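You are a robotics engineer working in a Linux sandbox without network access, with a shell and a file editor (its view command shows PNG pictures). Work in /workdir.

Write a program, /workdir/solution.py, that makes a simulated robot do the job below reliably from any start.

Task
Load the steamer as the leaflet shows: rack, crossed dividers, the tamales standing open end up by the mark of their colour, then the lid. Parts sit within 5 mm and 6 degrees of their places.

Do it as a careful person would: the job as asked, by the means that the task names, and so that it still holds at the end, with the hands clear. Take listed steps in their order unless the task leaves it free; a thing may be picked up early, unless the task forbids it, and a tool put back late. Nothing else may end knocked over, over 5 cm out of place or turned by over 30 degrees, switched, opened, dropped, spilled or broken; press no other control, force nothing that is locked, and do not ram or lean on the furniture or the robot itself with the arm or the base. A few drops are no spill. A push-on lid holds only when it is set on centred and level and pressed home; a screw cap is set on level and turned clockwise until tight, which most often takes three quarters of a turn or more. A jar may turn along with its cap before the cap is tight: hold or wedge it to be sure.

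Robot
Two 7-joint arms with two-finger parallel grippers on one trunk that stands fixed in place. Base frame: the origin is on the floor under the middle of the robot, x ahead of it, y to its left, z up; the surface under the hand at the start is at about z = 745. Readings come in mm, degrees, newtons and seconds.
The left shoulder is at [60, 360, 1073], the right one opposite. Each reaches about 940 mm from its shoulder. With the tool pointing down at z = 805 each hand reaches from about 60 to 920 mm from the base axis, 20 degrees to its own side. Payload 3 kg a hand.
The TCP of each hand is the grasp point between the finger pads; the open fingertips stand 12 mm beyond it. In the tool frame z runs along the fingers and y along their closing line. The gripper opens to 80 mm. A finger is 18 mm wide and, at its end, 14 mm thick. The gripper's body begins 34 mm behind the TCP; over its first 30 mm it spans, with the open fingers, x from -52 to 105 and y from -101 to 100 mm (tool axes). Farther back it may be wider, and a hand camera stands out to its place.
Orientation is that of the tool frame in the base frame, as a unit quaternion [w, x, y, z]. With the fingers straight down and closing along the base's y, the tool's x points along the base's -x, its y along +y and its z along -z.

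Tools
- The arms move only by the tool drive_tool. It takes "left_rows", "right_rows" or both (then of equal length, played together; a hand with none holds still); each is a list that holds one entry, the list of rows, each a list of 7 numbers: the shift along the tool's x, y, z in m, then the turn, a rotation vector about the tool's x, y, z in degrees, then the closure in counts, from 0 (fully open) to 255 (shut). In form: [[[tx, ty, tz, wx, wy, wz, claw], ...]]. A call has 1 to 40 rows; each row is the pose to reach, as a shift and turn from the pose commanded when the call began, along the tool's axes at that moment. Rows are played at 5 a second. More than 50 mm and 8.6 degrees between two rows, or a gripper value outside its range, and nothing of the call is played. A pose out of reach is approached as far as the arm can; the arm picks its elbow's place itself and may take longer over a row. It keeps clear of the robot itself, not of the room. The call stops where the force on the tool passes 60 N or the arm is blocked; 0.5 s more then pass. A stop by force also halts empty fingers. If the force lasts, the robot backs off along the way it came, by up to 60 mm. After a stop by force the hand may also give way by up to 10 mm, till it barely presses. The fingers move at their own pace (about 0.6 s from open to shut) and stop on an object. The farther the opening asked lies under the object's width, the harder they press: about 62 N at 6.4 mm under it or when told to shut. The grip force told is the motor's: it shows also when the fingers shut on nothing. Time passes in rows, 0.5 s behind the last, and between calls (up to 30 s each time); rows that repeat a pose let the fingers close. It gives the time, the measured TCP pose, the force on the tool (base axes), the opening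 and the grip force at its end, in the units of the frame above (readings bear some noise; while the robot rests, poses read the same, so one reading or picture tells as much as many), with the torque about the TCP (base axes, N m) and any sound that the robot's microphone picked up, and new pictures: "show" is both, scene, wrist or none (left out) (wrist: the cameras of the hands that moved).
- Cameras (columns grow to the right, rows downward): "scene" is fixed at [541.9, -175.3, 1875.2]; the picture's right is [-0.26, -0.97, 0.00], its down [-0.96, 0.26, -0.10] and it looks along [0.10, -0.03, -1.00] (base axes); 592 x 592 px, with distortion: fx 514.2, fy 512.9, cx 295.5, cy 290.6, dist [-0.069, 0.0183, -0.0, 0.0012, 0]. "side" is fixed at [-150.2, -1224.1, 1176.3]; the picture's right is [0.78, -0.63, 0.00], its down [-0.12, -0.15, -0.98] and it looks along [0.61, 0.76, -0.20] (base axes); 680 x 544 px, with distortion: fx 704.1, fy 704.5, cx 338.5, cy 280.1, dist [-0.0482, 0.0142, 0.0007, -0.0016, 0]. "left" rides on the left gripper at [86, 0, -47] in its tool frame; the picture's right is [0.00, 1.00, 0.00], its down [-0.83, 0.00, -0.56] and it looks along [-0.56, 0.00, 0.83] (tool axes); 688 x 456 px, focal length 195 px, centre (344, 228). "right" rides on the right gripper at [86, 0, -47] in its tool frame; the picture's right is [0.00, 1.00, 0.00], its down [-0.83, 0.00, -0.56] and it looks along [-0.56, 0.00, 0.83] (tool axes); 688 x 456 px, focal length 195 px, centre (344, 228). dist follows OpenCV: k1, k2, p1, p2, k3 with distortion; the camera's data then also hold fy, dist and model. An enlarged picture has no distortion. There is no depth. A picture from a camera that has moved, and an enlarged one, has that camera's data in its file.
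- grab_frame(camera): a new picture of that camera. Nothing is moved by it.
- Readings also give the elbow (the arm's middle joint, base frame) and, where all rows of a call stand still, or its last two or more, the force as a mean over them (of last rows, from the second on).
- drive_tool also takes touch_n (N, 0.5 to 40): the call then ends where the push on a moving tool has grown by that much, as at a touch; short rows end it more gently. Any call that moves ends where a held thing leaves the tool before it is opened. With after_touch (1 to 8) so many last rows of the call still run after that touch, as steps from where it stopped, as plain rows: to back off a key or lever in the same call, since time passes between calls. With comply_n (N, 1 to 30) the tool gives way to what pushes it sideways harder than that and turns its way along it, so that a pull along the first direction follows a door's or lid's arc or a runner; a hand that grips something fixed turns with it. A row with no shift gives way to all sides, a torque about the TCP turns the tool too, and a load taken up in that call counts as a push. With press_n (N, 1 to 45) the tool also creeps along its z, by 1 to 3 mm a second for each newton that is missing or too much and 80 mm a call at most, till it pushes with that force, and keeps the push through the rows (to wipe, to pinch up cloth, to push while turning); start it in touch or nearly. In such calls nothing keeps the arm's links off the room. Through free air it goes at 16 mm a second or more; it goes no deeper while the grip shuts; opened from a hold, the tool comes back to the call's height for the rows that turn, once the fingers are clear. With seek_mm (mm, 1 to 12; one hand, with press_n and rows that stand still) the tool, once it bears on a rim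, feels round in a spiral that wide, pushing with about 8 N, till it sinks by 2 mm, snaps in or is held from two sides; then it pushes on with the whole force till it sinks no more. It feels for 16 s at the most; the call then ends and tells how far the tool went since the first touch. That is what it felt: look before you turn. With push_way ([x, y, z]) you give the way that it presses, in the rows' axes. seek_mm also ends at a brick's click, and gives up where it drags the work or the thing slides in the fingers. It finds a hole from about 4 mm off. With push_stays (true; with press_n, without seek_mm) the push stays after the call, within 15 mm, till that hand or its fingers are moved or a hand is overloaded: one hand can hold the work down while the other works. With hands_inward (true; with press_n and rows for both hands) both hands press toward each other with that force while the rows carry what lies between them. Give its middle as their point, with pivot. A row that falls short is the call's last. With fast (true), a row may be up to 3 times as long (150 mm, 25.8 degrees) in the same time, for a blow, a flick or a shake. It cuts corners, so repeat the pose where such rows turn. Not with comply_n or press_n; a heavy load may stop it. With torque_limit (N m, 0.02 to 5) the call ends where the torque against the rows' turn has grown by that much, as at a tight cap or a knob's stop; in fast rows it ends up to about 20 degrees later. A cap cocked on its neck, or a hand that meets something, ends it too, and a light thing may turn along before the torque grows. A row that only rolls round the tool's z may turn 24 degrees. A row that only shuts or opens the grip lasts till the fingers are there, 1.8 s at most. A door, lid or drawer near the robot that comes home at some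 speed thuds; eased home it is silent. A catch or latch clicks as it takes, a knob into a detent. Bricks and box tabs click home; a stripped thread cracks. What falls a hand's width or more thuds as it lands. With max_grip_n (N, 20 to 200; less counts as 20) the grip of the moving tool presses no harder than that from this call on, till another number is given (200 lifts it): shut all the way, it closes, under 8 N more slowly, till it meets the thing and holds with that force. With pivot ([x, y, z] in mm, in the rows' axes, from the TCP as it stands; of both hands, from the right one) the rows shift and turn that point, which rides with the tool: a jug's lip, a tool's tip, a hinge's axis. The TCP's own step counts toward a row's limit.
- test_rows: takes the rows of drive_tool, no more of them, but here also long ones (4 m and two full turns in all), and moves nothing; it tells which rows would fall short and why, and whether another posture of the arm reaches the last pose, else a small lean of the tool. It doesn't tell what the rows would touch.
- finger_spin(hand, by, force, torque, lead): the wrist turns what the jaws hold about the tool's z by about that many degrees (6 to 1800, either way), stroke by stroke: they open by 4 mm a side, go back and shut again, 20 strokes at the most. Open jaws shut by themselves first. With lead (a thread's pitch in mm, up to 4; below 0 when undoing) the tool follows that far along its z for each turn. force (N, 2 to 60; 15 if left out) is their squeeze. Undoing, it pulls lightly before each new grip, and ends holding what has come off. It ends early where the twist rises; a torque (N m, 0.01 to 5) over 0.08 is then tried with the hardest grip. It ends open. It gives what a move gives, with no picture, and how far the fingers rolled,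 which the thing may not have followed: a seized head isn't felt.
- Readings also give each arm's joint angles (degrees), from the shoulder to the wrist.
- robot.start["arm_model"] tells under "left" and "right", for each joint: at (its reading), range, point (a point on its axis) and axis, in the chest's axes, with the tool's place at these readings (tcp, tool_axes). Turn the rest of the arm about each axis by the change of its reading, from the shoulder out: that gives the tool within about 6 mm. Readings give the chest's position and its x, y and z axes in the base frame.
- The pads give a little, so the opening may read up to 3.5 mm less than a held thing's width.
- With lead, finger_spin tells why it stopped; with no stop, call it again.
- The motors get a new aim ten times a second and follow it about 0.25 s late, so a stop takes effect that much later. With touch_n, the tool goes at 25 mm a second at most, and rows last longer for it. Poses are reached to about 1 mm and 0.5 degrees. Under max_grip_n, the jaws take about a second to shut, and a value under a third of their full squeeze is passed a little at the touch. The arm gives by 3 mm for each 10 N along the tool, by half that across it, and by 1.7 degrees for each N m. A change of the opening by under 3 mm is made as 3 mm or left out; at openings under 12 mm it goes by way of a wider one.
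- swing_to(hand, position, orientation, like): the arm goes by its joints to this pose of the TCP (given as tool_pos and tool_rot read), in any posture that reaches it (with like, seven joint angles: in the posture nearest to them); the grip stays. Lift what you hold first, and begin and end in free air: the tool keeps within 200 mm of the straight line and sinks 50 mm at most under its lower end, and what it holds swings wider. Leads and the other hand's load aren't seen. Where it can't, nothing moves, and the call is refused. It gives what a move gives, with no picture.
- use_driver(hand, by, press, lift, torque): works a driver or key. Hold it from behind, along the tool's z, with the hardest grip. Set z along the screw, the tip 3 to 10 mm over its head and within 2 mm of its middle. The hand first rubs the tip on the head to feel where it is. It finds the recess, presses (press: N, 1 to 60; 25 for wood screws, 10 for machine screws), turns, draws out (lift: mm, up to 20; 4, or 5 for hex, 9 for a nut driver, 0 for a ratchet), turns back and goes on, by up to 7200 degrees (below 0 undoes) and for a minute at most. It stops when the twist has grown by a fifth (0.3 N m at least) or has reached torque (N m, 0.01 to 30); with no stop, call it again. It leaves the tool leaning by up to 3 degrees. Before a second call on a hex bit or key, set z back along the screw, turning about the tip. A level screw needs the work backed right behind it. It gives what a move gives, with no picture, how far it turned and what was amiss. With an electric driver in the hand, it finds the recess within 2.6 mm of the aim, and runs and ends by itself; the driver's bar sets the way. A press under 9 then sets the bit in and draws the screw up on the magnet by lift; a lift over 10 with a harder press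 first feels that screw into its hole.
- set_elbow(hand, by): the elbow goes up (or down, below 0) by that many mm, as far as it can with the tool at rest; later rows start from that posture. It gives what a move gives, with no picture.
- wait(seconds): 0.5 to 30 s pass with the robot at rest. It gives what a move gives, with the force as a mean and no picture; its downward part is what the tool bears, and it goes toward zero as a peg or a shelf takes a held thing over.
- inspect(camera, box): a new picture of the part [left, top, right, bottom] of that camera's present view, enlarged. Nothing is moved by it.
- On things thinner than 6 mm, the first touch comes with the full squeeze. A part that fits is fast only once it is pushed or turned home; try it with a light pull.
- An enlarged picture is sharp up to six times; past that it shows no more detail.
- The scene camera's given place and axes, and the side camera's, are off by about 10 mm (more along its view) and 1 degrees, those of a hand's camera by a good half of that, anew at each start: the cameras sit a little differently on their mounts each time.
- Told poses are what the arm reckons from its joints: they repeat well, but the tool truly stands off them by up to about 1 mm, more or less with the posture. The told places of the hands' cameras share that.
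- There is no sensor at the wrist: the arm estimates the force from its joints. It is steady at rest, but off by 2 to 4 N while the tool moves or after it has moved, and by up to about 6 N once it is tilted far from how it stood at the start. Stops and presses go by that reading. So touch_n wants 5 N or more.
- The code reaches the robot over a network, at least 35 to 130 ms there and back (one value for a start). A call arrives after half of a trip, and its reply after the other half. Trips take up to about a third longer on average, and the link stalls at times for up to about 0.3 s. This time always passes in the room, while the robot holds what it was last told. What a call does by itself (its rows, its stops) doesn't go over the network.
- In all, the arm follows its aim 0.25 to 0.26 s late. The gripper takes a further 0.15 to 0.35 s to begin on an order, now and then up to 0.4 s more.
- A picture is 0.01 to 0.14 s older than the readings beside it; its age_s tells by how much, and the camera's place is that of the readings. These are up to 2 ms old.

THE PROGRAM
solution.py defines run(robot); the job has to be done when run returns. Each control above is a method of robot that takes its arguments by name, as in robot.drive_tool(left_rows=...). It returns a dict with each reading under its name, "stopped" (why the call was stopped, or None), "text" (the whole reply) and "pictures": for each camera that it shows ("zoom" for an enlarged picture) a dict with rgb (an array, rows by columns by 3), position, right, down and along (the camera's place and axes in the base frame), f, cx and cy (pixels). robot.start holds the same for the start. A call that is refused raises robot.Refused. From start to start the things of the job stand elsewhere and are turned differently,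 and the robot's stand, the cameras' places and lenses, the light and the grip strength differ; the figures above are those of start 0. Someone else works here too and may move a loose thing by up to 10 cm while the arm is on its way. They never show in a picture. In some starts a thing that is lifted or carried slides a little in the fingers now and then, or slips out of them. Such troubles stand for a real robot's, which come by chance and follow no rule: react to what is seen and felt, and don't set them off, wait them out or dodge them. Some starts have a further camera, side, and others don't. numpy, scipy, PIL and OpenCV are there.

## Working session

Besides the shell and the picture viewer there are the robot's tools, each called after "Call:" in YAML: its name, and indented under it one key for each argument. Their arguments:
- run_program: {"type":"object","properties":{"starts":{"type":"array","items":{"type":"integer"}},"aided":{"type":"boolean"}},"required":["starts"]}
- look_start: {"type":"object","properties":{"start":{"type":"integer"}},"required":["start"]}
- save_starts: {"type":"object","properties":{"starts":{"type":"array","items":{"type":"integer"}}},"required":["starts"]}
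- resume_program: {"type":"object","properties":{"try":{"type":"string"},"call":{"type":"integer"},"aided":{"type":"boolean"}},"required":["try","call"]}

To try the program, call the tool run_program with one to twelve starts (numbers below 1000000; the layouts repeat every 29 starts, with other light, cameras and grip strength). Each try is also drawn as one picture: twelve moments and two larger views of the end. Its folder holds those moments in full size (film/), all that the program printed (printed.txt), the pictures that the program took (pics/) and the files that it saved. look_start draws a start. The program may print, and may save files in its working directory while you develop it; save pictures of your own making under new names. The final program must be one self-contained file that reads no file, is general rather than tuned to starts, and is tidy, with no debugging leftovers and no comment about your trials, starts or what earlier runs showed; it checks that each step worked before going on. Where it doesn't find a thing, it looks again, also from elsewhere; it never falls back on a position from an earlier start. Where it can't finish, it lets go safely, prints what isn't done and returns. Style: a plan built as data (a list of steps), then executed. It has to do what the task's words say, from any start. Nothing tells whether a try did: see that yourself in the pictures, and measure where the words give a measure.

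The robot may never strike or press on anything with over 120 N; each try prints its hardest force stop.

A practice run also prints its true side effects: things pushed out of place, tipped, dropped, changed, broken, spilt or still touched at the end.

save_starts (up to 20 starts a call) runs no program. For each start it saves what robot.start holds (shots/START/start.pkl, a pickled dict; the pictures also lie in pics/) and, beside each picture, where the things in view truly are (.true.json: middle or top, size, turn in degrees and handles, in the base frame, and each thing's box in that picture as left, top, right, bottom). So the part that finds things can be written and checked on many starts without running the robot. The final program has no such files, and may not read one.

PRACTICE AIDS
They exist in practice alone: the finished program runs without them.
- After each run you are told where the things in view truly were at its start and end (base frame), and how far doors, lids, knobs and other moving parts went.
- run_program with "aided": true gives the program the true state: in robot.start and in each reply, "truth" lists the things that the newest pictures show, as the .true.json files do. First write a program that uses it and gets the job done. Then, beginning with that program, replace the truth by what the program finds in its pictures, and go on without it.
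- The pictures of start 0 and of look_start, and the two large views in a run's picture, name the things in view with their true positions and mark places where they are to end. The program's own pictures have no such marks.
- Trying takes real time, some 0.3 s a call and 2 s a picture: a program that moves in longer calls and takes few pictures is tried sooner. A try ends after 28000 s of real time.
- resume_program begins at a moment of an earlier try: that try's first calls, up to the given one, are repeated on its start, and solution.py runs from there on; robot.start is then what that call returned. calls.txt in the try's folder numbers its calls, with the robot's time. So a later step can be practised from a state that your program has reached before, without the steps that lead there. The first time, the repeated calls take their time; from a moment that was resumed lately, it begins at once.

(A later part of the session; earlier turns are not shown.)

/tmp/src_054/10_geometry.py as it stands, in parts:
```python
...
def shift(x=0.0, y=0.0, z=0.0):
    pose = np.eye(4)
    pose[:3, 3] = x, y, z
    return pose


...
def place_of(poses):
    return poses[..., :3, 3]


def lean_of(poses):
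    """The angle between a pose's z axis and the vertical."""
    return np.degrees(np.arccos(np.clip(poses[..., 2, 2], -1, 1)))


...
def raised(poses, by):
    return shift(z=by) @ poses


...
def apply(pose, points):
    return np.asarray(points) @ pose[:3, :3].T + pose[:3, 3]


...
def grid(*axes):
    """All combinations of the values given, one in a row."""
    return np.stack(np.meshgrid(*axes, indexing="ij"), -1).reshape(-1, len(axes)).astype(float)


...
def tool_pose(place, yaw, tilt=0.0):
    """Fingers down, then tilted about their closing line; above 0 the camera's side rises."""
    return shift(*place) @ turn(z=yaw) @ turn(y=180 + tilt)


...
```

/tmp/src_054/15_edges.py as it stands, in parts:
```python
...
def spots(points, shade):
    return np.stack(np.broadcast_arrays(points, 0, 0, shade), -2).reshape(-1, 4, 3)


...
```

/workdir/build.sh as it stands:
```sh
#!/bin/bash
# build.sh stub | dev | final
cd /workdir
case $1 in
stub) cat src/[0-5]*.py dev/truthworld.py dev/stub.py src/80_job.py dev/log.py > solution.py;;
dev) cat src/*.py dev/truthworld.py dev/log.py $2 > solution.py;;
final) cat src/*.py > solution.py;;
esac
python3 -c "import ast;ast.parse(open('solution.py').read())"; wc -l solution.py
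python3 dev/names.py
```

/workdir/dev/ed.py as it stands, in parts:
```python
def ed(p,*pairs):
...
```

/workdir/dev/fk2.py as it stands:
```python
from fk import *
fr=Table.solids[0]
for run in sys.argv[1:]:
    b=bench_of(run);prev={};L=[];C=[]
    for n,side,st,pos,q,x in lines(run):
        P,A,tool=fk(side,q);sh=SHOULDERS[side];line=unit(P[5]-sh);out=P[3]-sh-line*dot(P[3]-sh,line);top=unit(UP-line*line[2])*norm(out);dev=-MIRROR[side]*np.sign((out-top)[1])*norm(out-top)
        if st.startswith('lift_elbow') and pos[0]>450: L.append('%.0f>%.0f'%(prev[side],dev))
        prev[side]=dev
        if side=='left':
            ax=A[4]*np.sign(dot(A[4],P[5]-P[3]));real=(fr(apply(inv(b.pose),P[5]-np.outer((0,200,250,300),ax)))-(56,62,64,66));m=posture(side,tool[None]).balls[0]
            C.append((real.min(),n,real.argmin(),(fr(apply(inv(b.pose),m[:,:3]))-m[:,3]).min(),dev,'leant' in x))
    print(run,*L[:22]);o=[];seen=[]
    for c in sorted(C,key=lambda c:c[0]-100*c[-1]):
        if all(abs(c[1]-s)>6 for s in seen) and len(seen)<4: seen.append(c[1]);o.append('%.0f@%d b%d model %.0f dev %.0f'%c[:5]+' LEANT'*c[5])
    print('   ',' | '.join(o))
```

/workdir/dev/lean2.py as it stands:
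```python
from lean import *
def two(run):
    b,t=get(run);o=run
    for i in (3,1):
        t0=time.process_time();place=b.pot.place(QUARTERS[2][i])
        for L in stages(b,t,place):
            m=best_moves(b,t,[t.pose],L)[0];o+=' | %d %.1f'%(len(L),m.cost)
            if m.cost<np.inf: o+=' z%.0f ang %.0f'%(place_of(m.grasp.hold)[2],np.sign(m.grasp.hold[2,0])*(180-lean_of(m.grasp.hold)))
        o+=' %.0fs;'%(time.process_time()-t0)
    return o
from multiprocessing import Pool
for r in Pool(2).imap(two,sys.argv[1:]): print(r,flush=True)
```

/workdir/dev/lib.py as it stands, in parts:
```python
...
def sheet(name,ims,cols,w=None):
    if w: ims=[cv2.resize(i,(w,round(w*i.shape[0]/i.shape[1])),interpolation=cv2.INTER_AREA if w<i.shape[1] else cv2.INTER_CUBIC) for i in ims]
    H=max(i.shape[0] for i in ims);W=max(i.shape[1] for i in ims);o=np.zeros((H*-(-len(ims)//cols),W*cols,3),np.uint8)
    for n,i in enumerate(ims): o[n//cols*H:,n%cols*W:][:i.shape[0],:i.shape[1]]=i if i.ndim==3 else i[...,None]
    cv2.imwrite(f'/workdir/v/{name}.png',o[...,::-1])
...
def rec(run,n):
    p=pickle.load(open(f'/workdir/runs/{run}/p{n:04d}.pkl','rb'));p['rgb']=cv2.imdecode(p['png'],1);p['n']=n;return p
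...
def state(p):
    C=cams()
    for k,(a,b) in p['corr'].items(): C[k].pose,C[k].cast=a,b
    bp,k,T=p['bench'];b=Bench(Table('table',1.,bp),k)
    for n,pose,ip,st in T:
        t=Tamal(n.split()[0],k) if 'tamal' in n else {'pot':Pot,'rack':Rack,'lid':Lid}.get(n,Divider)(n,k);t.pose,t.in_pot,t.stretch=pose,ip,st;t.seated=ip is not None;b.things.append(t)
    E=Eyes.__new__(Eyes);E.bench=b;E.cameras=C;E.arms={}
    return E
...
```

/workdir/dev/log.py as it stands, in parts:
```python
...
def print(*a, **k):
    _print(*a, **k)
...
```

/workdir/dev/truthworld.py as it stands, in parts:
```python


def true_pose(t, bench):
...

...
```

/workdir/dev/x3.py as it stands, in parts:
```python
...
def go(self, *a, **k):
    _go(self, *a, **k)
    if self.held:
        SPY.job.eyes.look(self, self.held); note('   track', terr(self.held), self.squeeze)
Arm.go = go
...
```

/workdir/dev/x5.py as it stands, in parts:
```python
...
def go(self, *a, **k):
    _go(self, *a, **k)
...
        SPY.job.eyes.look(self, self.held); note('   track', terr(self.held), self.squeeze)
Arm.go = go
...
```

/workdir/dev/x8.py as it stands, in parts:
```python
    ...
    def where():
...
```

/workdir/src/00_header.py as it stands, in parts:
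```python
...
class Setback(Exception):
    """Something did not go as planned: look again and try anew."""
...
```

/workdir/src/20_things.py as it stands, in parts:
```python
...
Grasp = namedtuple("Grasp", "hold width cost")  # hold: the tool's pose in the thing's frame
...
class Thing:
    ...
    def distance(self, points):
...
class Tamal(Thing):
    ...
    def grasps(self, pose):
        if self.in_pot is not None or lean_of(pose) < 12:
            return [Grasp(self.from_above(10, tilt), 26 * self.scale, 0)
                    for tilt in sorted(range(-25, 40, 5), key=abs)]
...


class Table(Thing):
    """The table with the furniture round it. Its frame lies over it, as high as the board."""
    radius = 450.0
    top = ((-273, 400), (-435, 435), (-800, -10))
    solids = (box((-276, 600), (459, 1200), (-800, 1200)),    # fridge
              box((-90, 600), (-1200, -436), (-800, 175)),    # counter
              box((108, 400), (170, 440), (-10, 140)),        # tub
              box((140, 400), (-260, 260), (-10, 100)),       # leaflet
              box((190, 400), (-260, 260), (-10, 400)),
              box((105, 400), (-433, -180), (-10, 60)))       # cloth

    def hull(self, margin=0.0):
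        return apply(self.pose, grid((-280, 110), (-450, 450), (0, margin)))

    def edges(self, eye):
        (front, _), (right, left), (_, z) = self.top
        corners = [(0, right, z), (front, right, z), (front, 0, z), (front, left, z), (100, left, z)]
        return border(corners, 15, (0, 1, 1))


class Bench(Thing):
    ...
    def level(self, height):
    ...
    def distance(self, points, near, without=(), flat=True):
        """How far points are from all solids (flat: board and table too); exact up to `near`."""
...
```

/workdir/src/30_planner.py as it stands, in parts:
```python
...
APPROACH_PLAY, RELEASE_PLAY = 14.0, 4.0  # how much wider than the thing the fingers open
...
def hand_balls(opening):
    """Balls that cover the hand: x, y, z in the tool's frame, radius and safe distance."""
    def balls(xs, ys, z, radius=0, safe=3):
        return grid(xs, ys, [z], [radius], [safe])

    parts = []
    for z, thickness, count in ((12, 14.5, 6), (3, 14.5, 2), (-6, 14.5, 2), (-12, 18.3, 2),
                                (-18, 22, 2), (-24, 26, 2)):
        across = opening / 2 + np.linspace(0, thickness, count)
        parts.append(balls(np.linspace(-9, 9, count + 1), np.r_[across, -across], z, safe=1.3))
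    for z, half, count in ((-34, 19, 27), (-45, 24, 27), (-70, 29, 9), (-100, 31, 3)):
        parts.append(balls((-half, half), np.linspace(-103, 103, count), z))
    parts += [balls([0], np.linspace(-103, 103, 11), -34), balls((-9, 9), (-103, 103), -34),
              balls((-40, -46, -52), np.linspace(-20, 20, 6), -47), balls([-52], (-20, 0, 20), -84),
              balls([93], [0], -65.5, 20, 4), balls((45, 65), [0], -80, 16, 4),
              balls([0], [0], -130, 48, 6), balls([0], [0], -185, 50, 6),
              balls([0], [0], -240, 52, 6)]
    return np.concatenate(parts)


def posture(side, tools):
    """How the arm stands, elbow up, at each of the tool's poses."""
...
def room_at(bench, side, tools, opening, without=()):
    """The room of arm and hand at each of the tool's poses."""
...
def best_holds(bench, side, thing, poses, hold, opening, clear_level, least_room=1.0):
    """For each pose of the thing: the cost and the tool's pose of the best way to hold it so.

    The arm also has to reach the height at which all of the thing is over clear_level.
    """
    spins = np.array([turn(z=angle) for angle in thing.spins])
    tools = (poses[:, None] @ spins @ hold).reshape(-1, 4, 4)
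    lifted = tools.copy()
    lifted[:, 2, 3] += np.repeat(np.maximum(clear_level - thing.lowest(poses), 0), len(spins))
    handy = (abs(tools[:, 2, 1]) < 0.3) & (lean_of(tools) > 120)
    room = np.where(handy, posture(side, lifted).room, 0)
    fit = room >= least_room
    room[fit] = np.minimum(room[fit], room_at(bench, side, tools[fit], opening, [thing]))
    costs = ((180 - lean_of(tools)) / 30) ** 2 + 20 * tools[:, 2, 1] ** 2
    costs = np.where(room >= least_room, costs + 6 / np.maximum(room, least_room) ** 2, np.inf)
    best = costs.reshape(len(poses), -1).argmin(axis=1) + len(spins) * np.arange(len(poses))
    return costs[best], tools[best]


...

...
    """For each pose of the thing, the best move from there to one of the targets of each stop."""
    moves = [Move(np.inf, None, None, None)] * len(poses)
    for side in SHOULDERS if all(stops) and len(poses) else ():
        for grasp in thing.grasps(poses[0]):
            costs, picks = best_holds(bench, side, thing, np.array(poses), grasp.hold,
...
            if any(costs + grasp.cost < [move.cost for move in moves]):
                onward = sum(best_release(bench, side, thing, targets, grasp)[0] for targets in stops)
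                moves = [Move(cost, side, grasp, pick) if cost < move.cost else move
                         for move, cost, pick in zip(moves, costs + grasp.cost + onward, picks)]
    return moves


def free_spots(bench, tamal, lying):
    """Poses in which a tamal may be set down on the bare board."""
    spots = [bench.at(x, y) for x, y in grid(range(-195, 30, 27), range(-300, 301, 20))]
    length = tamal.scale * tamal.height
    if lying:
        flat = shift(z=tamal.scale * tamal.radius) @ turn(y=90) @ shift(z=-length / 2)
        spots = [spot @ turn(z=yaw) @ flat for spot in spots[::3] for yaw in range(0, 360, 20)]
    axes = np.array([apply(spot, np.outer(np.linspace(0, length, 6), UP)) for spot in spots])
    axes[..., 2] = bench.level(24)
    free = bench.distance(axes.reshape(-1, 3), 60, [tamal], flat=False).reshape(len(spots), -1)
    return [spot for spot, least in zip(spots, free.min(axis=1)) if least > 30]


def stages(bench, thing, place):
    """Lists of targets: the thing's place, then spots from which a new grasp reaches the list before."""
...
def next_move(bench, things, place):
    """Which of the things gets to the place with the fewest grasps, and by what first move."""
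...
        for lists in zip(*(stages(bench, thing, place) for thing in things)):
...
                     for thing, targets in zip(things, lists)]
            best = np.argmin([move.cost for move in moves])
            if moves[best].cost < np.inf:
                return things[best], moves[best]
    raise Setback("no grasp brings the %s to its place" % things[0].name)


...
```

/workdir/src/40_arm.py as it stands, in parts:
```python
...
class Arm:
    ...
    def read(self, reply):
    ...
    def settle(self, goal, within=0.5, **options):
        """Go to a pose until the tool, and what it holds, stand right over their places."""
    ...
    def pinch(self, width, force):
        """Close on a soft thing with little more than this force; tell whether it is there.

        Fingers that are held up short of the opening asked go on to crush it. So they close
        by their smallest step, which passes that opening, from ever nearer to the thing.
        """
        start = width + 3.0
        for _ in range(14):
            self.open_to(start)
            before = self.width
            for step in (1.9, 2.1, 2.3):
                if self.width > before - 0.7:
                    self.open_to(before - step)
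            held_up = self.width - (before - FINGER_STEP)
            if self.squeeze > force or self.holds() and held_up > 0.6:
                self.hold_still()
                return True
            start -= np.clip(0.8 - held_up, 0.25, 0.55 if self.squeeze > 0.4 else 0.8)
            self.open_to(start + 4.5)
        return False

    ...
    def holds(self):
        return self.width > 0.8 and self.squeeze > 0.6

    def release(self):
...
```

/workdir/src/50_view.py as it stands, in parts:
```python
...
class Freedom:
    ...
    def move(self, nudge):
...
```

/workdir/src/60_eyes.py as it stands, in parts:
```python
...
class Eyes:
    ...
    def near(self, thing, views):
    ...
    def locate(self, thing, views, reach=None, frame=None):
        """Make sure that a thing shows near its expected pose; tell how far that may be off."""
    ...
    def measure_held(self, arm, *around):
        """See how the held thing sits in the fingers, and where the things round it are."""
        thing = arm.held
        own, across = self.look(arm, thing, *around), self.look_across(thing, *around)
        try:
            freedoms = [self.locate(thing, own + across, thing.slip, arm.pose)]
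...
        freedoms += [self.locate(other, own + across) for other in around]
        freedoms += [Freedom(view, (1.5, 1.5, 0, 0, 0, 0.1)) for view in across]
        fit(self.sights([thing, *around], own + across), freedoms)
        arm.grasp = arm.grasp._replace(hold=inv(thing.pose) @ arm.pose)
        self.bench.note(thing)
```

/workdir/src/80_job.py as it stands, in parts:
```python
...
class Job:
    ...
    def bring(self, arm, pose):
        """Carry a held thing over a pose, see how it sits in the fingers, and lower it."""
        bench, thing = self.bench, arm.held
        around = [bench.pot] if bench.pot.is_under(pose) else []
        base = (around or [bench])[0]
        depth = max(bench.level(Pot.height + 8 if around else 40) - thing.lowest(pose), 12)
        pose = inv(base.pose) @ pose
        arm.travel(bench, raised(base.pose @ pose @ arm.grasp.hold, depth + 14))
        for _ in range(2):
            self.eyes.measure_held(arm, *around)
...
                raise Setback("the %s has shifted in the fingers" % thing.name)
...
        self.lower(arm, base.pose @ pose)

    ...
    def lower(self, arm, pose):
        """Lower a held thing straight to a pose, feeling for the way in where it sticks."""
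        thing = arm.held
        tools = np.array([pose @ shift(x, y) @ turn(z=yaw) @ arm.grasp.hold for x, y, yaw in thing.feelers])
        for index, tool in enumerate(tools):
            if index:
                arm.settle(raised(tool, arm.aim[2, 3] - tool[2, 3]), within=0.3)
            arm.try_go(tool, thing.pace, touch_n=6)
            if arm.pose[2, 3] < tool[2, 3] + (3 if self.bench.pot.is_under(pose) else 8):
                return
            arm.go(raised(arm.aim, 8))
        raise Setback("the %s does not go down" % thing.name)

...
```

```bash
cd /workdir && grep -n "way_out" src/* | head && python3 - <<'E'
import sys;sys.path.insert(0,'dev')
from ed import ed
ed('src/30_planner.py','def best_moves(bench, thing, poses, *stops):','def best_moves(bench, thing, poses, *stops, least_room=1.0):',
'''            costs, picks = best_holds(bench, side, thing, np.array(poses), grasp.hold,
                                      grasp.width + APPROACH_PLAY, bench.level(Tamal.height + 10))
''','''            costs, picks = best_holds(bench, side, thing, np.array(poses), grasp.hold,
                                      grasp.width + APPROACH_PLAY, bench.level(Tamal.height + 10), least_room)
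''',('    for lists in zip(*(stages','    raise Setback("no grasp brings the %s to its place"'),'''    for least_room in (1.0, 0.6):
        for lists in zip(*(stages(bench, thing, place) for thing in things)):
            moves = [best_moves(bench, thing, [thing.pose], targets, least_room=least_room)[0]
                     for thing, targets in zip(things, lists)]
            best = np.argmin([move.cost for move in moves])
            if moves[best].cost < np.inf:
                return things[best], moves[best]
''')
ed('src/20_things.py',('        return [Grasp(tool_pose((0, 0, z * self.scale), 0, side * tilt)','class Table'),'''        tilts = range(40, 125, 8 if lean_of(pose) > 85 else 4)
        return [Grasp(tool_pose((0, 0, z * self.scale), 0, side * tilt) @ shift(z=-3), 32 * self.scale, 0)
                for z, tilt, side in grid((46, 58), tilts, (-1, 1))]


''')
ed('src/60_eyes.py','''        freedoms = [self.locate(thing, own + across, thing.slip, arm.pose)]
''','''        try:
            freedoms = [self.locate(thing, own + across, thing.slip, arm.pose)]
        except Setback:  # it may have swung round between the pads
            freedoms = [self.locate(thing, own + across, np.multiply(thing.slip, (2, 0, 2, 0, 5, 0)), arm.pose)]
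''')
ed('src/80_job.py','''            self.eyes.measure_held(arm, *around)
            arm.settle(raised(base.pose @ pose @ arm.grasp.hold, depth))
''','''            self.eyes.measure_held(arm, *around)
            tool = base.pose @ pose @ arm.grasp.hold
            if room_at(bench, arm.side, tool[None], arm.grasp.width + RELEASE_PLAY, [thing])[0] < 0.25:
                raise Setback("the %s has shifted in the fingers" % thing.name)
            arm.settle(raised(tool, depth))
''',('        if room_at(self.bench, arm.side, tools, arm.grasp.width + RELEASE_PLAY','        for index, tool in enumerate(tools)'),'')
s=open('dev/x5.py').read().replace("if self.held:\n        SPY.job","if self.held and sys._getframe(1).f_code.co_name in ('take', 'rise'):\n        SPY.job");open('dev/x5.py','w').write(s)
E
./build.sh dev dev/x5.py
```

```text
src/20_things.py:64:    def way_out(self):
src/20_things.py:229:    def way_out(self):
src/20_things.py:231:        return super().way_out() - self.fallen * 30 * axis[2] * axis * [1, 1, 0]
src/80_job.py:130:        way_out = thing.way_out()
src/80_job.py:134:        arm.go(shift(*way_out) @ arm.aim, pace=10)
1924 solution.py
```

Call:
resume_program:
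  try: "058_start233"
  call: 558
  aided: true

```text
start 233: the program ran to its end; ended at 1375 s after 264 calls; force stops 0; side effects: none; picture: runs/062_start233/film.png
truly, at the start (base frame, mm): steamer pot middle [741.0, -203.0, 832.0], turned 88.0 degrees; steamer rack middle [887.0, 56.0, 783.0], turned -95.0 degrees; lower divider middle [871.0, -67.0, 803.0], turned -5.0 degrees; upper divider middle [848.0, -333.0, 803.0], turned -5.0 degrees; green tamal middle [664.0, -524.0, 808.0], turned 92.0 degrees; green tamal middle [649.0, -362.0, 808.0], turned -95.0 degrees; green tamal middle [752.0, 55.0, 808.0], turned -95.0 degrees; red tamal middle [709.0, -435.0, 808.0], turned -95.0 degrees; red tamal middle [746.0, -12.0, 808.0], turned -95.0 degrees; red tamal middle [692.0, 129.0, 808.0], turned -95.0 degrees; pink tamal middle [715.0, -368.0, 808.0], turned -95.0 degrees; pink tamal middle [764.0, 222.0, 789.0], turned -71.0 degrees; pink tamal middle [686.0, 61.0, 808.0], turned -95.0 degrees; yellow tamal middle [715.0, -586.0, 799.0], turned -64.0 degrees; yellow tamal middle [643.0, -430.0, 808.0], turned -95.0 degrees; yellow tamal middle [680.0, -6.0, 808.0], turned -95.0 degrees
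truly, at the end (base frame, mm): steamer pot middle [722.0, -217.0, 832.0], turned 89.0 degrees; steamer rack middle [722.0, -217.0, 786.0], turned -95.0 degrees; lower divider middle [722.0, -216.0, 833.0], turned 89.0 degrees; upper divider middle [722.0, -217.0, 833.0], turned 179.0 degrees; green tamal middle [703.0, -155.0, 838.0], turned -147.0 degrees; green tamal middle [662.0, -194.0, 838.0], turned 145.0 degrees; green tamal middle [697.0, -190.0, 838.0], turned 83.0 degrees; red tamal middle [700.0, -278.0, 838.0], turned 174.0 degrees; red tamal middle [663.0, -235.0, 838.0], turned -76.0 degrees; red tamal middle [695.0, -242.0, 838.0], turned 174.0 degrees; pink tamal middle [740.0, -278.0, 838.0], turned -76.0 degrees; pink tamal middle [816.0, 4.0, 808.0], turned -141.0 degrees; pink tamal middle [784.0, -239.0, 838.0], turned -104.0 degrees; yellow tamal middle [715.0, -586.0, 799.0], turned -64.0 degrees; yellow tamal middle [644.0, -430.0, 808.0], turned -95.0 degrees; yellow tamal middle [680.0, -6.0, 808.0], turned -95.0 degrees
  ! 97 left settle approach take [-0.6 -5.1  0.6] ['stopped in row 1 (left hand): the force on the too']
stand up: the left hand met something
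  ! 151 left settle approach take [-1.6 -4.4 -0.7] ['stopped in row 1 (left hand): the force on the too']
stand up: the left hand met something
stand up: the pink tamal has slipped out
The steamer is loaded.
rss 283 cpu 90
```

```bash
cd /workdir; r=$(ls runs | tail -1); echo $r; grep -E "track|==|##|   held|measure pink" runs/$r/log.txt | awk '/== approach pink/{p=1} p' | sed -E 's/ +/ /g;s/pink tamal//' | cut -c1-140 | head -40
```

```text
062_start233
== approach  left lean 12
 measure  err [ 0.2 -1.6 1.4] lean 49.4/53
 measure  err [ 0.2 -1.5 0.8] lean 49.8/53
 measure  err [ 0.5 -1.4 0.4] lean 50.0/53
 track  err [ 0.1 -0.9 0.6] lean 49.9/53 1.9
 track  err [-0.4 -1. 0.7] lean 49.9/53 2.2
 held [-5.7 -0. 1. ]  err [0.1 0.3 0.8] lean 90.9/93
 held [-6.5 0.2 1.5]  err [-0.3 -0.6 -1. ] lean 91.8/92
 measure  err [-0.1 -0.2 0.2] lean 90.5/90
== approach  left lean 50
 measure  err [-0.7 -0.3 1.1] lean 89.8/90
 measure  err [-1. -0.4 1.8] lean 89.0/90
 measure  err [-0.8 0.7 0. ] lean 90.5/90
## ! 97 left settle approach take [-0.6 -5.1 0.6] ['stopped in row 1 (left hand): the force on the too']
## stand up: the left hand met something
 measure  err [-1.1 -0.1 1.6] lean 90.7/90
== approach  left lean 51
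 measure  err [-1.1 -0. 2.2] lean 90.1/90
 measure  err [-1.3 0. 2.6] lean 89.5/90
 measure  err [-1.1 -0.1 0.3] lean 91.0/90
## ! 151 left settle approach take [-1.6 -4.4 -0.7] ['stopped in row 1 (left hand): the force on the too']
## stand up: the left hand met something
 measure  err [-1.4 -0.3 1.9] lean 90.9/90
== approach  left lean 51
 measure  err [-0.8 -0.2 2.1] lean 89.9/90
 measure  err [-1.1 0.2 2.5] lean 88.4/90
 measure  err [-0.8 0.7 0.5] lean 89.9/90
 track  err [-2.2 -0.9 1.3] lean 89.9/90 1.3
 track  err [-2.7 -0.7 2.2] lean 89.9/90 1.4
 held [-4.9 -0. -1.3]  err [-0.6 -0.3 1.7] lean 0.5/0
## stand up: the  has slipped out
 measure  err [-0.3 0.3 1.5] lean 0.3/0
## The steamer is loaded.
## rss 283 cpu 90
```

```bash
cd /workdir && r=062_start233; grep -E "^(9[0-8]|14[7-9]|15[01]|19[6-9]|20[0-9]|21[0-9]|22[0-9]|23[0-2]) " runs/$r/log.txt | sed -E 's/ +/ /g' | cut -c1-170 | grep -v inspect
```

```text
90 1078.2 l cross travel approach [856.4 104.9 944.3] F [-1.7 -4. -0.8] w 45.9 0.1 q [ 42 52 -32 80 -32 14 -108]
91 1080.2 l travel approach take [856.7 105.1 834.9] F [ 1.8 -5.4 -0.6] w 45.9 0.0 q [ 42 66 -35 75 -32 9 -99]
93 1084.3 l approach take upright [855.2 104.9 797.1] F [-2.4 -5.5 -2.2] w 45.9 0.0 q [ 40 70 -35 71 -32 8 -98]
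95 1087.5 l approach take upright [854.7 104.1 776.3] F [-1.9 -4. -0.4] w 45.9 0.1 q [ 40 73 -34 69 -32 9 -97]
97 1091.2 l settle approach take [855.2 104. 775.3] F [-0.6 -5.1 0.6] w 45.9 0.0 q [ 40 74 -36 69 -32 8 -96] stopped in row 1 (left hand): the force on the tool changed b
98 1092.9 l release withdraw look_again [855. 104.2 775.6] F [-0.3 -4. 0. ] w 49.9 0.1 q [ 41 74 -36 69 -32 8 -95]
147 1185.5 l approach take upright [856.5 104.3 798. ] F [-1.1 -6.5 0. ] w 45.9 0.1 q [ 29 66 -17 67 -65 16 -81]
149 1189.0 l approach take upright [855.3 104.3 776.4] F [-1.7 -6.5 -0.6] w 45.9 0.1 q [ 28 69 -16 65 -64 16 -82]
151 1193.1 l settle approach take [856. 105.6 775.5] F [-1.6 -4.4 -0.7] w 45.9 0.1 q [ 28 69 -17 65 -64 16 -80] stopped in row 1 (left hand): the force on the tool change
196 1278.0 l tuck_elbow cross travel [703.8 111. 998. ] F [ 0.2 -6.1 -1.8] w 45.9 0.2 q [ 36 20 -16 114 -61 17 -65]
197 1279.8 l cross travel approach [774.8 72.5 978.2] F [-2.3 -5.2 -2.5] w 45.9 0.1 q [ 36 34 -15 95 -67 24 -83]
198 1281.0 l cross travel approach [791.1 79.8 971.6] F [-0.8 -5.1 -2.7] w 45.9 0.1 q [ 34 37 -15 92 -66 23 -85]
199 1282.2 l cross travel approach [808. 85.3 964.7] F [-2.1 -5.2 -0.8] w 45.9 0.1 q [ 32 40 -14 89 -64 22 -87]
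200 1283.4 l cross travel approach [824.2 92.1 959. ] F [-1.7 -4.3 -2.4] w 45.9 0.0 q [ 30 42 -14 85 -63 22 -89]
201 1284.8 l cross travel approach [840.1 98.7 951.2] F [-2.3 -5.9 -1.6] w 45.9 0.0 q [ 29 45 -13 82 -62 22 -91]
202 1286.0 l cross travel approach [856.9 105.8 944.8] F [ 1.1 -6.4 -1. ] w 45.9 0.1 q [ 27 48 -12 77 -60 22 -94]
203 1288.0 l travel approach take [856.6 106.2 835.7] F [-0.7 -5.9 -1.6] w 45.9 0.1 q [ 29 61 -16 71 -65 18 -83]
205 1291.3 l approach take upright [856.9 106.2 797.8] F [-0.1 -5.7 -2.2] w 45.9 0.0 q [ 28 66 -16 67 -64 17 -81]
207 1294.3 l approach take upright [856.7 106.1 776. ] F [-0.1 -3.9 -2.3] w 45.9 0.0 q [ 27 69 -15 64 -63 18 -84]
209 1297.3 l settle approach take [857. 106.5 775.3] F [-1.4 -4.2 2. ] w 45.9 0.1 q [ 28 69 -16 64 -64 17 -81]
210 1299.1 l pinch close_on take [857.2 106. 774.9] F [-1.5 -5.9 -0.8] w 35.0 0.0 q [ 28 69 -16 64 -64 18 -81]
211 1300.4 l pinch close_on take [857.3 106.6 774.9] F [-3.1 -5.6 3.1] w 31.9 0.0 q [ 28 69 -16 64 -64 18 -81]
212 1301.4 l pinch close_on take [857.5 106.4 774.6] F [-1.6 -5. -1.4] w 39.1 0.0 q [ 27 69 -16 64 -63 18 -82]
213 1302.6 l pinch close_on take [857.5 106.4 774.8] F [-1.8 -4.7 -0.1] w 34.1 0.0 q [ 28 69 -16 64 -63 18 -82]
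214 1303.9 l pinch close_on take [858.1 106.7 774.8] F [-0.9 -5.3 3. ] w 31.9 2.4 q [ 27 69 -16 64 -63 18 -82]
215 1306.5 l take upright [857.7 106.1 809.6] F [-0.3 -6.2 -1.9] w 31.6 1.3 q [ 28 64 -16 68 -64 18 -83]
217 1312.8 l rise travel bring [857.2 106.3 949.5] F [-2.4 -5.2 -2.6] w 31.6 1.4 q [ 25 48 -10 77 -58 24 -95]
219 1314.9 l cross travel bring [848.7 85.8 954.2] F [-1. -5.4 -2.7] w 31.6 1.4 q [ 29 48 -12 77 -50 27 -63]
220 1316.9 l cross travel bring [840.6 65.3 960.3] F [-2.3 -4.9 -2.3] w 31.6 1.0 q [ 34 48 -16 76 -42 30 -30]
221 1321.7 l cross travel bring [814.3 3.4 977.2] F [-0.9 -4.2 -1.6] w 31.6 1.2 q [ 49 54 -31 67 -14 42 68]
222 1323.9 l travel bring set_down [814.7 3.5 858.5] F [ 0.1 -4.3 -2. ] w 31.6 1.5 q [ 48 65 -31 65 -14 35 74]
225 1325.5 l settle bring set_down [814.3 2.6 845.4] F [-2.1 -4.2 -2.6] w 31.6 1.5 q [ 48 66 -30 64 -13 35 74]
226 1326.3 l settle bring set_down [814.2 2.7 845.2] F [-2.1 -4.2 -2.4] w 31.6 1.9 q [ 48 66 -30 64 -13 35 74]
227 1327.2 l settle bring set_down [814.3 2.6 845.3] F [-2.2 -4.1 -2.5] w 31.6 1.5 q [ 48 66 -30 64 -13 35 74]
228 1328.0 l settle bring set_down [813.7 3.4 846.3] F [-0.8 -4.7 -3.1] w 31.6 0.6 q [ 48 66 -30 64 -13 35 74]
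229 1329.0 l release withdraw look_again [813.6 3.5 846.3] F [-1.4 -4.1 -1.3] w 35.6 0.1 q [ 48 66 -30 65 -13 34 74]
230 1331.0 l rise travel park [812.7 3.8 958.3] F [-0.5 -3. -1.3] w 35.6 0.0 q [ 49 55 -31 68 -14 41 69]
231 1333.0 l cross travel park [720.3 78.4 984.5] F [-0.4 -3.9 -2.2] w 35.6 0.1 q [ 53 29 -30 105 -21 26 56]
232 1335.0 l cross travel park [ 628.3 153.9 1010.9] F [-1.3 -2. -1.2] w 35.6 0.0 q [ 50 6 -31 130 -27 21 41]
```

```bash
cd /workdir/dev && cat > near.py <<'E'
# near.py run n side : the hand's closest points to the bench at a recorded picture
from lib import *
run,n,side=sys.argv[1:4];p=rec(run,int(n));E=state(p);b=E.bench;P,w=p['arms'][side][:2]
H=hand_balls(w);W=apply(P,H[:,:3]);A=posture(side,P[None]).balls[0];W=np.r_[W,A[:,:3]];H=np.r_[H,A]
d=b.distance(W,np.full(len(W),200.),[b.things[p['focus']]])-H[:,3]
print('tcp',apply(inv(b.pose),place_of(P)),'z',P[:3,2],'x',P[:3,0],'k',b.scale)
seen=[]
for i in np.argsort(d)[:60]:
    if H[i,2] not in seen: seen.append(H[i,2]);print(H[i,:4],'%.1f'%d[i],apply(inv(b.pose),W[i]))
E
export OMP_NUM_THREADS=1; python3 near.py 062_start233 208 left; cd ..; cat runs/056*/log.txt runs/055*/log.txt | grep -E " (travel approach|tour)" | grep -oE " w [0-9.]+ [0-9.]+" | awk '$2>40{print $3}' | sort | uniq -c | tr '\n' ' '; python3 - <<'E'
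import sys;sys.path.insert(0,'/workdir/dev')
from lib import *
sheet('d3',[rec('062_start233',n)['rgb'] for n in (204,208)],2,600)
E
grep -h "^97 " runs/062_start233/log.txt | cut -c130-
```

```text
tcp [-29.05 305.31  18.46] z [ 0.73  0.19 -0.66] x [0.64 0.16 0.75] k 1.0030604402515257
[-9.   37.45 12.    0.  ] 3.7 [-13.9  270.97   3.66]
[-52. -20. -47.   0.] 7.8 [-101.41  301.36   10.64]
[-9.   37.45  3.    0.  ] 9.6 [-20.27 268.74   9.62]
    146 0.0     119 0.1      11 0.2  1 (left hand): the force on the tool changed by as much as was asked; the commanded pose now li
```

View /workdir/v/d3.png

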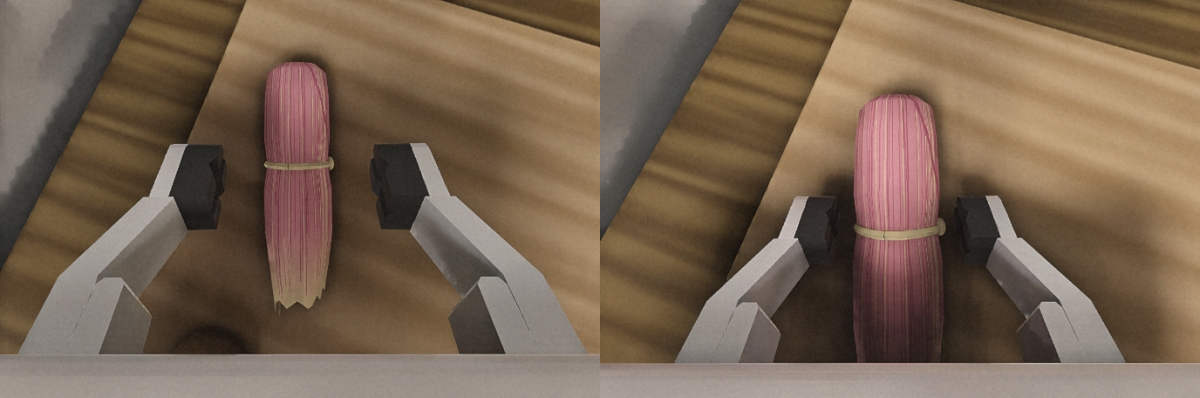

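```bash
cd /workdir && python3 - <<'E'
import sys;sys.path.insert(0,'dev')
from ed import ed
ed('src/30_planner.py','''              balls((-40, -46, -52), np.linspace(-20, 20, 6), -47), balls([-52], (-20, 0, 20), -84),
''','''              balls((-40, -46, -52), np.linspace(-20, 20, 6), -47),
              *(balls([-52], (-20, 0, 20), z) for z in (-54, -62, -72, -84)),
''','''    handy = (abs(tools[:, 2, 1]) < 0.3) & (lean_of(tools) > 120)
    room = np.where(handy, posture(side, lifted).room, 0)
''','''    handy, room = (abs(tools[:, 2, 1]) < 0.3) & (lean_of(tools) > 120), np.zeros(len(tools))
    room[handy] = posture(side, lifted[handy]).room
''','for spot in spots[::3] for yaw in range(0, 360, 20)]','for spot in spots for yaw in range(0, 360, 15)]',
'range(-195, 30, 27), range(-300, 301, 20)','range(-195, 30, 27), range(-320, 321, 20)','if least > 30]','if least > 26]')
ed('src/40_arm.py','if self.squeeze > force or self.holds() and held_up > 0.6:','if self.squeeze > (0.6 if held_up > 0.6 else force):',
'''        return self.width > 0.8 and self.squeeze > 0.6
''','''        if self.squeeze < 0.6:  # a light grip may read so low by chance
            self.read(self.robot.wait(seconds=0.5))
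        return self.width > 0.8 and self.squeeze > 0.45
''')
E
grep -n "holds()" src/*; cd dev; export OMP_NUM_THREADS=1; timeout 570 python3 lean2.py 060_start233 060_start45 060_start47 056_start213 028_start53 056_start204
```

```text
src/40_arm.py:61:            if self.held and not self.holds():
src/80_job.py:67:            if arm.held and not arm.holds():
060_start233 | 1 inf | 58 inf | 46 17.6 z47 ang -64 18s; | 1 inf | 58 inf | 46 19.9 z47 ang -64 17s;
060_start45 | 1 inf | 73 inf | 74 14.5 z47 ang 92 24s; | 1 inf | 60 inf | 74 16.0 z47 ang 92 22s;
060_start47 | 1 inf | 66 inf | 123 12.1 z49 ang 80 29s; | 1 inf | 66 inf | 123 12.7 z49 ang 80 32s;
056_start213 | 1 inf | 72 inf | 101 12.4 z49 ang 88 28s; | 1 inf | 71 inf | 101 13.0 z49 ang 88 31s;
028_start53 | 1 inf | 71 inf | 105 11.4 z45 ang 96 33s; | 1 inf | 71 inf | 105 12.9 z45 ang 96 31s;
056_start204 | 1 inf | 58 inf | 44 18.2 z47 ang -72 19s; | 1 inf | 58 inf | 44 20.4 z47 ang -72 19s;
```

```bash
cd /workdir && ./build.sh dev && rm -rf /tmp/src_063 && cp -r src /tmp/src_063; df -h /workdir | tail -1
```

```text
1895 solution.py
/dev/vda        252G  7.2G   74G   9% /
```

Call:
run_program:
  starts: [231,242,248,250]
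  aided: true

```text
start 231: the program ran to its end; ended at 1404 s after 944 calls; force stops 0; side effects: none; picture: runs/063_start231/film.png
truly, at the start (base frame, mm): steamer pot middle [735.0, -138.0, 822.0], turned -97.0 degrees; steamer rack middle [839.0, 110.0, 773.0], turned -97.0 degrees; lower divider middle [820.0, -12.0, 793.0], turned -7.0 degrees; upper divider middle [789.0, -277.0, 793.0], turned -7.0 degrees; green tamal middle [594.0, -518.0, 789.0], turned 178.0 degrees; green tamal middle [590.0, -300.0, 798.0], turned -97.0 degrees; green tamal middle [704.0, 114.0, 798.0], turned -97.0 degrees; red tamal middle [647.0, -375.0, 798.0], turned -97.0 degrees; red tamal middle [697.0, 47.0, 798.0], turned -97.0 degrees; red tamal middle [647.0, 189.0, 798.0], turned -97.0 degrees; pink tamal middle [655.0, -308.0, 798.0], turned -97.0 degrees; pink tamal middle [794.0, 269.0, 774.0], turned -68.0 degrees; pink tamal middle [639.0, 121.0, 798.0], turned -97.0 degrees; yellow tamal middle [671.0, -536.0, 789.0], turned -135.0 degrees; yellow tamal middle [582.0, -368.0, 798.0], turned -97.0 degrees; yellow tamal middle [631.0, 54.0, 798.0], turned -97.0 degrees
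truly, at the end (base frame, mm): steamer pot middle [670.0, -143.0, 822.0], turned -96.0 degrees; steamer rack middle [671.0, -143.0, 776.0], turned -103.0 degrees; lower divider middle [670.0, -143.0, 823.0], turned -96.0 degrees; upper divider middle [670.0, -143.0, 823.0], turned 174.0 degrees; green tamal middle [729.0, -169.0, 828.0], turned -118.0 degrees; green tamal middle [683.0, -206.0, 828.0], turned -92.0 degrees; green tamal middle [694.0, -170.0, 828.0], turned 93.0 degrees; red tamal middle [730.0, -129.0, 828.0], turned -83.0 degrees; red tamal middle [697.0, -83.0, 828.0], turned -65.0 degrees; red tamal middle [699.0, -120.0, 828.0], turned -172.0 degrees; pink tamal middle [654.0, -79.0, 828.0], turned -117.0 degrees; pink tamal middle [649.0, -113.0, 828.0], turned -123.0 degrees; pink tamal middle [611.0, -114.0, 828.0], turned 38.0 degrees; yellow tamal middle [638.0, -164.0, 828.0], turned -95.0 degrees; yellow tamal middle [646.0, -197.0, 828.0], turned -40.0 degrees; yellow tamal middle [606.0, -157.0, 828.0], turned 117.0 degrees
put in the lower divider: the right hand fell short
stand each yellow tamal by its mark: the yellow tamal has shifted in the fingers
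The steamer is loaded.

start 242: the program ran to its end; ended at 1398 s after 956 calls; force stops 0; side effects: none; picture: runs/063_start242/film.png
truly, at the start (base frame, mm): steamer pot middle [765.0, -79.0, 841.0], turned -93.0 degrees; steamer rack middle [856.0, 188.0, 790.0], turned -93.0 degrees; lower divider middle [845.0, 59.0, 812.0], turned -3.0 degrees; upper divider middle [832.0, -220.0, 812.0], turned -3.0 degrees; green tamal middle [643.0, -448.0, 816.0], turned 117.0 degrees; green tamal middle [625.0, -260.0, 816.0], turned -93.0 degrees; green tamal middle [715.0, 182.0, 816.0], turned -93.0 degrees; red tamal middle [691.0, -334.0, 816.0], turned -93.0 degrees; red tamal middle [712.0, 111.0, 816.0], turned -93.0 degrees; red tamal middle [649.0, 256.0, 816.0], turned -93.0 degrees; pink tamal middle [694.0, -263.0, 816.0], turned -93.0 degrees; pink tamal middle [764.0, 342.0, 805.0], turned 4.0 degrees; pink tamal middle [646.0, 185.0, 816.0], turned -93.0 degrees; yellow tamal middle [718.0, -484.0, 807.0], turned -141.0 degrees; yellow tamal middle [622.0, -331.0, 816.0], turned -93.0 degrees; yellow tamal middle [643.0, 114.0, 816.0], turned -93.0 degrees
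truly, at the end (base frame, mm): steamer pot middle [697.0, -89.0, 841.0], turned -92.0 degrees; steamer rack middle [698.0, -89.0, 794.0], turned -163.0 degrees; lower divider middle [697.0, -89.0, 843.0], turned -92.0 degrees; upper divider middle [698.0, -89.0, 843.0], turned -2.0 degrees; green tamal middle [716.0, -153.0, 848.0], turned 29.0 degrees; green tamal middle [759.0, -116.0, 848.0], turned -41.0 degrees; green tamal middle [724.0, -118.0, 848.0], turned -94.0 degrees; red tamal middle [720.0, -26.0, 848.0], turned -6.0 degrees; red tamal middle [760.0, -69.0, 848.0], turned -116.0 degrees; red tamal middle [726.0, -62.0, 848.0], turned 105.0 degrees; pink tamal middle [632.0, -66.0, 848.0], turned 125.0 degrees; pink tamal middle [670.0, -60.0, 848.0], turned -157.0 degrees; pink tamal middle [677.0, -24.0, 848.0], turned 178.0 degrees; yellow tamal middle [670.0, -118.0, 848.0], turned 97.0 degrees; yellow tamal middle [635.0, -110.0, 848.0], turned 93.0 degrees; yellow tamal middle [673.0, -152.0, 848.0], turned -6.0 degrees
The steamer is loaded.

start 248: the program ran to its end; ended at 1483 s after 938 calls; force stops 0; side effects: none; picture: runs/063_start248/film.png
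truly, at the start (base frame, mm): steamer pot middle [777.0, -157.0, 832.0], turned 94.0 degrees; steamer rack middle [857.0, 90.0, 782.0], turned -91.0 degrees; lower divider middle [850.0, -36.0, 803.0], turned -1.0 degrees; upper divider middle [843.0, -308.0, 803.0], turned -1.0 degrees; green tamal middle [635.0, -575.0, 798.0], turned -113.0 degrees; green tamal middle [643.0, -351.0, 808.0], turned -91.0 degrees; green tamal middle [720.0, 81.0, 808.0], turned -91.0 degrees; red tamal middle [709.0, -421.0, 808.0], turned -91.0 degrees; red tamal middle [719.0, 12.0, 808.0], turned -91.0 degrees; red tamal middle [655.0, 151.0, 808.0], turned -91.0 degrees; pink tamal middle [710.0, -352.0, 808.0], turned -91.0 degrees; pink tamal middle [801.0, 241.0, 790.0], turned 77.0 degrees; pink tamal middle [653.0, 82.0, 808.0], turned -91.0 degrees; yellow tamal middle [699.0, -536.0, 808.0], turned 130.0 degrees; yellow tamal middle [642.0, -420.0, 808.0], turned -91.0 degrees; yellow tamal middle [652.0, 13.0, 808.0], turned -91.0 degrees
truly, at the end (base frame, mm): steamer pot middle [682.0, -207.0, 832.0], turned 104.0 degrees; steamer rack middle [682.0, -208.0, 786.0], turned -108.0 degrees; lower divider middle [682.0, -207.0, 833.0], turned -77.0 degrees; upper divider middle [682.0, -206.0, 833.0], turned 13.0 degrees; green tamal middle [618.0, -201.0, 838.0], turned 69.0 degrees; green tamal middle [644.0, -152.0, 838.0], turned -41.0 degrees; green tamal middle [649.0, -187.0, 838.0], turned -58.0 degrees; red tamal middle [625.0, -240.0, 838.0], turned -43.0 degrees; red tamal middle [674.0, -271.0, 838.0], turned -25.0 degrees; red tamal middle [663.0, -240.0, 838.0], turned -171.0 degrees; pink tamal middle [715.0, -262.0, 838.0], turned -71.0 degrees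; pink tamal middle [711.0, -225.0, 838.0], turned 131.0 degrees; pink tamal middle [747.0, -213.0, 838.0], turned -158.0 degrees; yellow tamal middle [702.0, -177.0, 838.0], turned 97.0 degrees; yellow tamal middle [736.0, -171.0, 838.0], turned 141.0 degrees; yellow tamal middle [686.0, -141.0, 838.0], turned -116.0 degrees
put in the lower divider: the pot is not where it should be
put in the lower divider: the lower divider has shifted in the fingers
The steamer is loaded.

start 250: the program ran to its end; ended at 1519 s after 934 calls; force stops 0; side effects: none; picture: runs/063_start250/film.png
truly, at the start (base frame, mm): steamer pot middle [742.0, -76.0, 844.0], turned -87.0 degrees; steamer rack middle [836.0, 207.0, 792.0], turned -85.0 degrees; lower divider middle [842.0, 76.0, 814.0], turned 5.0 degrees; upper divider middle [865.0, -206.0, 814.0], turned 5.0 degrees; green tamal middle [726.0, -488.0, 809.0], turned 84.0 degrees; green tamal middle [662.0, -272.0, 819.0], turned -85.0 degrees; green tamal middle [695.0, 182.0, 819.0], turned -85.0 degrees; red tamal middle [738.0, -338.0, 819.0], turned -85.0 degrees; red tamal middle [701.0, 111.0, 819.0], turned -85.0 degrees; red tamal middle [620.0, 248.0, 819.0], turned -85.0 degrees; pink tamal middle [732.0, -267.0, 819.0], turned -85.0 degrees; pink tamal middle [712.0, 345.0, 808.0], turned -136.0 degrees; pink tamal middle [626.0, 177.0, 819.0], turned -85.0 degrees; yellow tamal middle [840.0, -449.0, 819.0], turned 0.0 degrees; yellow tamal middle [668.0, -344.0, 819.0], turned -85.0 degrees; yellow tamal middle [632.0, 105.0, 819.0], turned -85.0 degrees
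truly, at the end (base frame, mm): steamer pot middle [710.0, -61.0, 844.0], turned -87.0 degrees; steamer rack middle [710.0, -60.0, 796.0], turned -123.0 degrees; lower divider middle [709.0, -62.0, 846.0], turned -87.0 degrees; upper divider middle [710.0, -62.0, 846.0], turned -177.0 degrees; green tamal middle [735.0, -124.0, 851.0], turned 87.0 degrees; green tamal middle [774.0, -81.0, 851.0], turned -114.0 degrees; green tamal middle [739.0, -87.0, 851.0], turned -73.0 degrees; red tamal middle [729.0, 4.0, 851.0], turned -13.0 degrees; red tamal middle [773.0, -37.0, 851.0], turned -112.0 degrees; red tamal middle [736.0, -33.0, 851.0], turned -173.0 degrees; pink tamal middle [684.0, 2.0, 851.0], turned -122.0 degrees; pink tamal middle [683.0, -33.0, 851.0], turned 67.0 degrees; pink tamal middle [644.0, -42.0, 851.0], turned -102.0 degrees; yellow tamal middle [686.0, -92.0, 851.0], turned -137.0 degrees; yellow tamal middle [692.0, -126.0, 851.0], turned 87.0 degrees; yellow tamal middle [646.0, -87.0, 851.0], turned -43.0 degrees
slide the pot within reach: the pot has moved
  ! 925 right lower bring set_down [0.5 1.1 1. ] ['stopped in row 4 (right hand): the force on the to']
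The steamer is loaded.
```

```bash
cd /workdir; sq(){ sed -E 's/ +/ /g;s/\[ /[/g' | cut -c1-190; }; grep -B4 "## put in the lower divider: the right" runs/063_start231/log.txt | sq; echo; grep -B16 "## stand each yellow" runs/063_start231/log.txt | grep -v inspect| sq; echo; grep -B3 "## put in the lower divider" runs/063_start248/log.txt | sq; echo; awk '/== approach lid/{p=1} p' runs/063_start250/log.txt | grep -E "held|lower|measure lid|release" | grep -v inspect | sq; export OMP_NUM_THREADS=1; cd dev; python3 fk2.py 063_start231 063_start242 063_start248 063_start250 | cut -c1-250
```

```text
92 159.7 r take load_over_rack [802.9 -8.3 875.5] F [1.2 -1.3 0.1] w 2.1 22.6 q [29 61 -3 55 -11 54 -141]
93 161.9 r rise travel bring [802.8 -8.9 1016.3] F [-1. -1.5 -1.2] w 2.1 23.1 q [28 54 -1 46 -11 69 -143]
94 167.5 r cross travel bring [736.8 -81.5 1023.7] F [1.4 1.9 12.4] w 6.5 22.8 q [37 31 -19 86 13 54 -24]
95 173.3 r cross travel bring [665.5 -158.2 1003.6] F [0.4 -0.7 -1.4] w 1.9 23.8 q [49 21 -38 106 33 56 92]
## put in the lower divider: the right hand fell short

866 1306.0 r cross travel bring [643.6 -167. 1022.4] F [-0.9 -0.2 -1.2] w 25.0 3.3 q [-25 32 47 92 -2 80 -123]
 match yellow tamal 0.44 2 0.2s
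 match pot 0.49 2 0.1s
 held [14.2 -0.2 49.8] yellow tamal err [3.1 -3.1 2.2] lean 2.3/7 inpot [-32.2 -21.8 224.6] pot err [1. -0.7 -0.2] lean 0.2/0 yaw -0.2
869 1307.9 r settle bring set_down [647.2 -170.1 1008.2] F [-0.4 -1.4 -1.7] w 25.0 3.7 q [-25 32 46 94 -4 77 -124]
870 1308.7 r settle bring set_down [646.9 -170.3 1009.7] F [0.1 -0.9 -1.9] w 25.0 3.7 q [-25 32 46 94 -4 77 -124]
871 1309.5 r settle bring set_down [646.9 -170.5 1008.5] F [-0.7 -1.6 -1.4] w 25.0 3.4 q [-25 32 46 94 -4 77 -123]
872 1310.3 r settle bring set_down [646.9 -170.2 1009.6] F [-0.5 -1.4 -0.9] w 25.0 3.6 q [-25 32 46 94 -4 77 -123]
873 1311.1 r settle bring set_down [647.1 -170.4 1008.2] F [-0.8 -1. -0.6] w 25.0 3.2 q [-25 32 46 94 -4 77 -123]
 match yellow tamal 0.46 2 0.2s
 match pot 0.47 2 0.1s
 held [13.6 -0.3 50.4] yellow tamal err [1.6 -2.3 2.5] lean 0.4/4 inpot [-26.9 -25.6 209.8] pot err [0.8 -0.5 -0.1] lean 0.1/0 yaw -0.2
## stand each yellow tamal by its mark: the yellow tamal has shifted in the fingers

121 inspect left look_across measure_held bring
 match lower divider 0.40 2 0.1s
 match pot 0.11 2 0.1s
## put in the lower divider: the pot is not where it should be
--
 match lower divider 0.41 2 0.1s
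 match pot 0.51 2 0.1s
 held [-11.3 0.1 46.6] lower divider err [-0.3 -0.7 1.2] lean 11.4/12 yaw -0.5 inpot [1.4 -10.7 223.4] pot err [-1. 0.6 -0.5] lean 0.3/0 yaw -0.5
## put in the lower divider: the lower divider has shifted in the fingers

 measure lid ?
 measure lid ?
 measure lid ?
 held [-4. -0.3 22.7] lid ? pot err [-1.2 -1.5 0.3] lean 0.1/0 yaw -0.5
 held [-3.7 -0.8 22.7] lid ? pot err [-0.6 -1.2 0.5] lean 0.1/0 yaw -0.5
925 1504.7 r lower bring set_down [708.5 -62.6 963.6] F [0.5 1.1 1. ] w 32.3 54.3 q [16 30 10 96 -12 44 -160] stopped in row 4 (right hand): the force on the tool changed by as much as was a
## ! 925 right lower bring set_down [0.5 1.1 1. ] ['stopped in row 4 (right hand): the force on the to']
926 1506.0 r release set_down [708.7 -63.1 963. ] F [0.6 0.5 1.3] w 36.6 0.0 q [16 30 10 96 -11 44 -160]
 measure lid ?
932 1511.0 r release withdraw [708.2 -63.1 1032.7] F [0.1 1.3 -0.4] w 40.6 0.1 q [15 26 12 92 -10 52 -162]
063_start231 -95>-62 -206>-59 104>32
    47@567 b0 model 20 dev -31 | 52@666 b1 model 39 dev -16 | 53@574 b0 model 24 dev -27 | 53@581 b0 model 24 dev -27
063_start242 84>30 -79>-32 112>49
    68@677 b1 model 59 dev -12 | 71@690 b1 model 55 dev -19 | 72@642 b0 model 47 dev -29 | 72@698 b1 model 56 dev -20
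063_start248 -92>-31
    43@664 b1 model 31 dev -15 | 47@671 b1 model 36 dev -13 | 47@678 b1 model 36 dev -13 | 54@656 b1 model 41 dev -17
063_start250 -79>-27 97>27
    37@700 b1 model 27 dev -14 | 43@722 b1 model 26 dev -22 | 44@448 b0 model 59 dev 50 | 45@715 b1 model 30 dev -20
```

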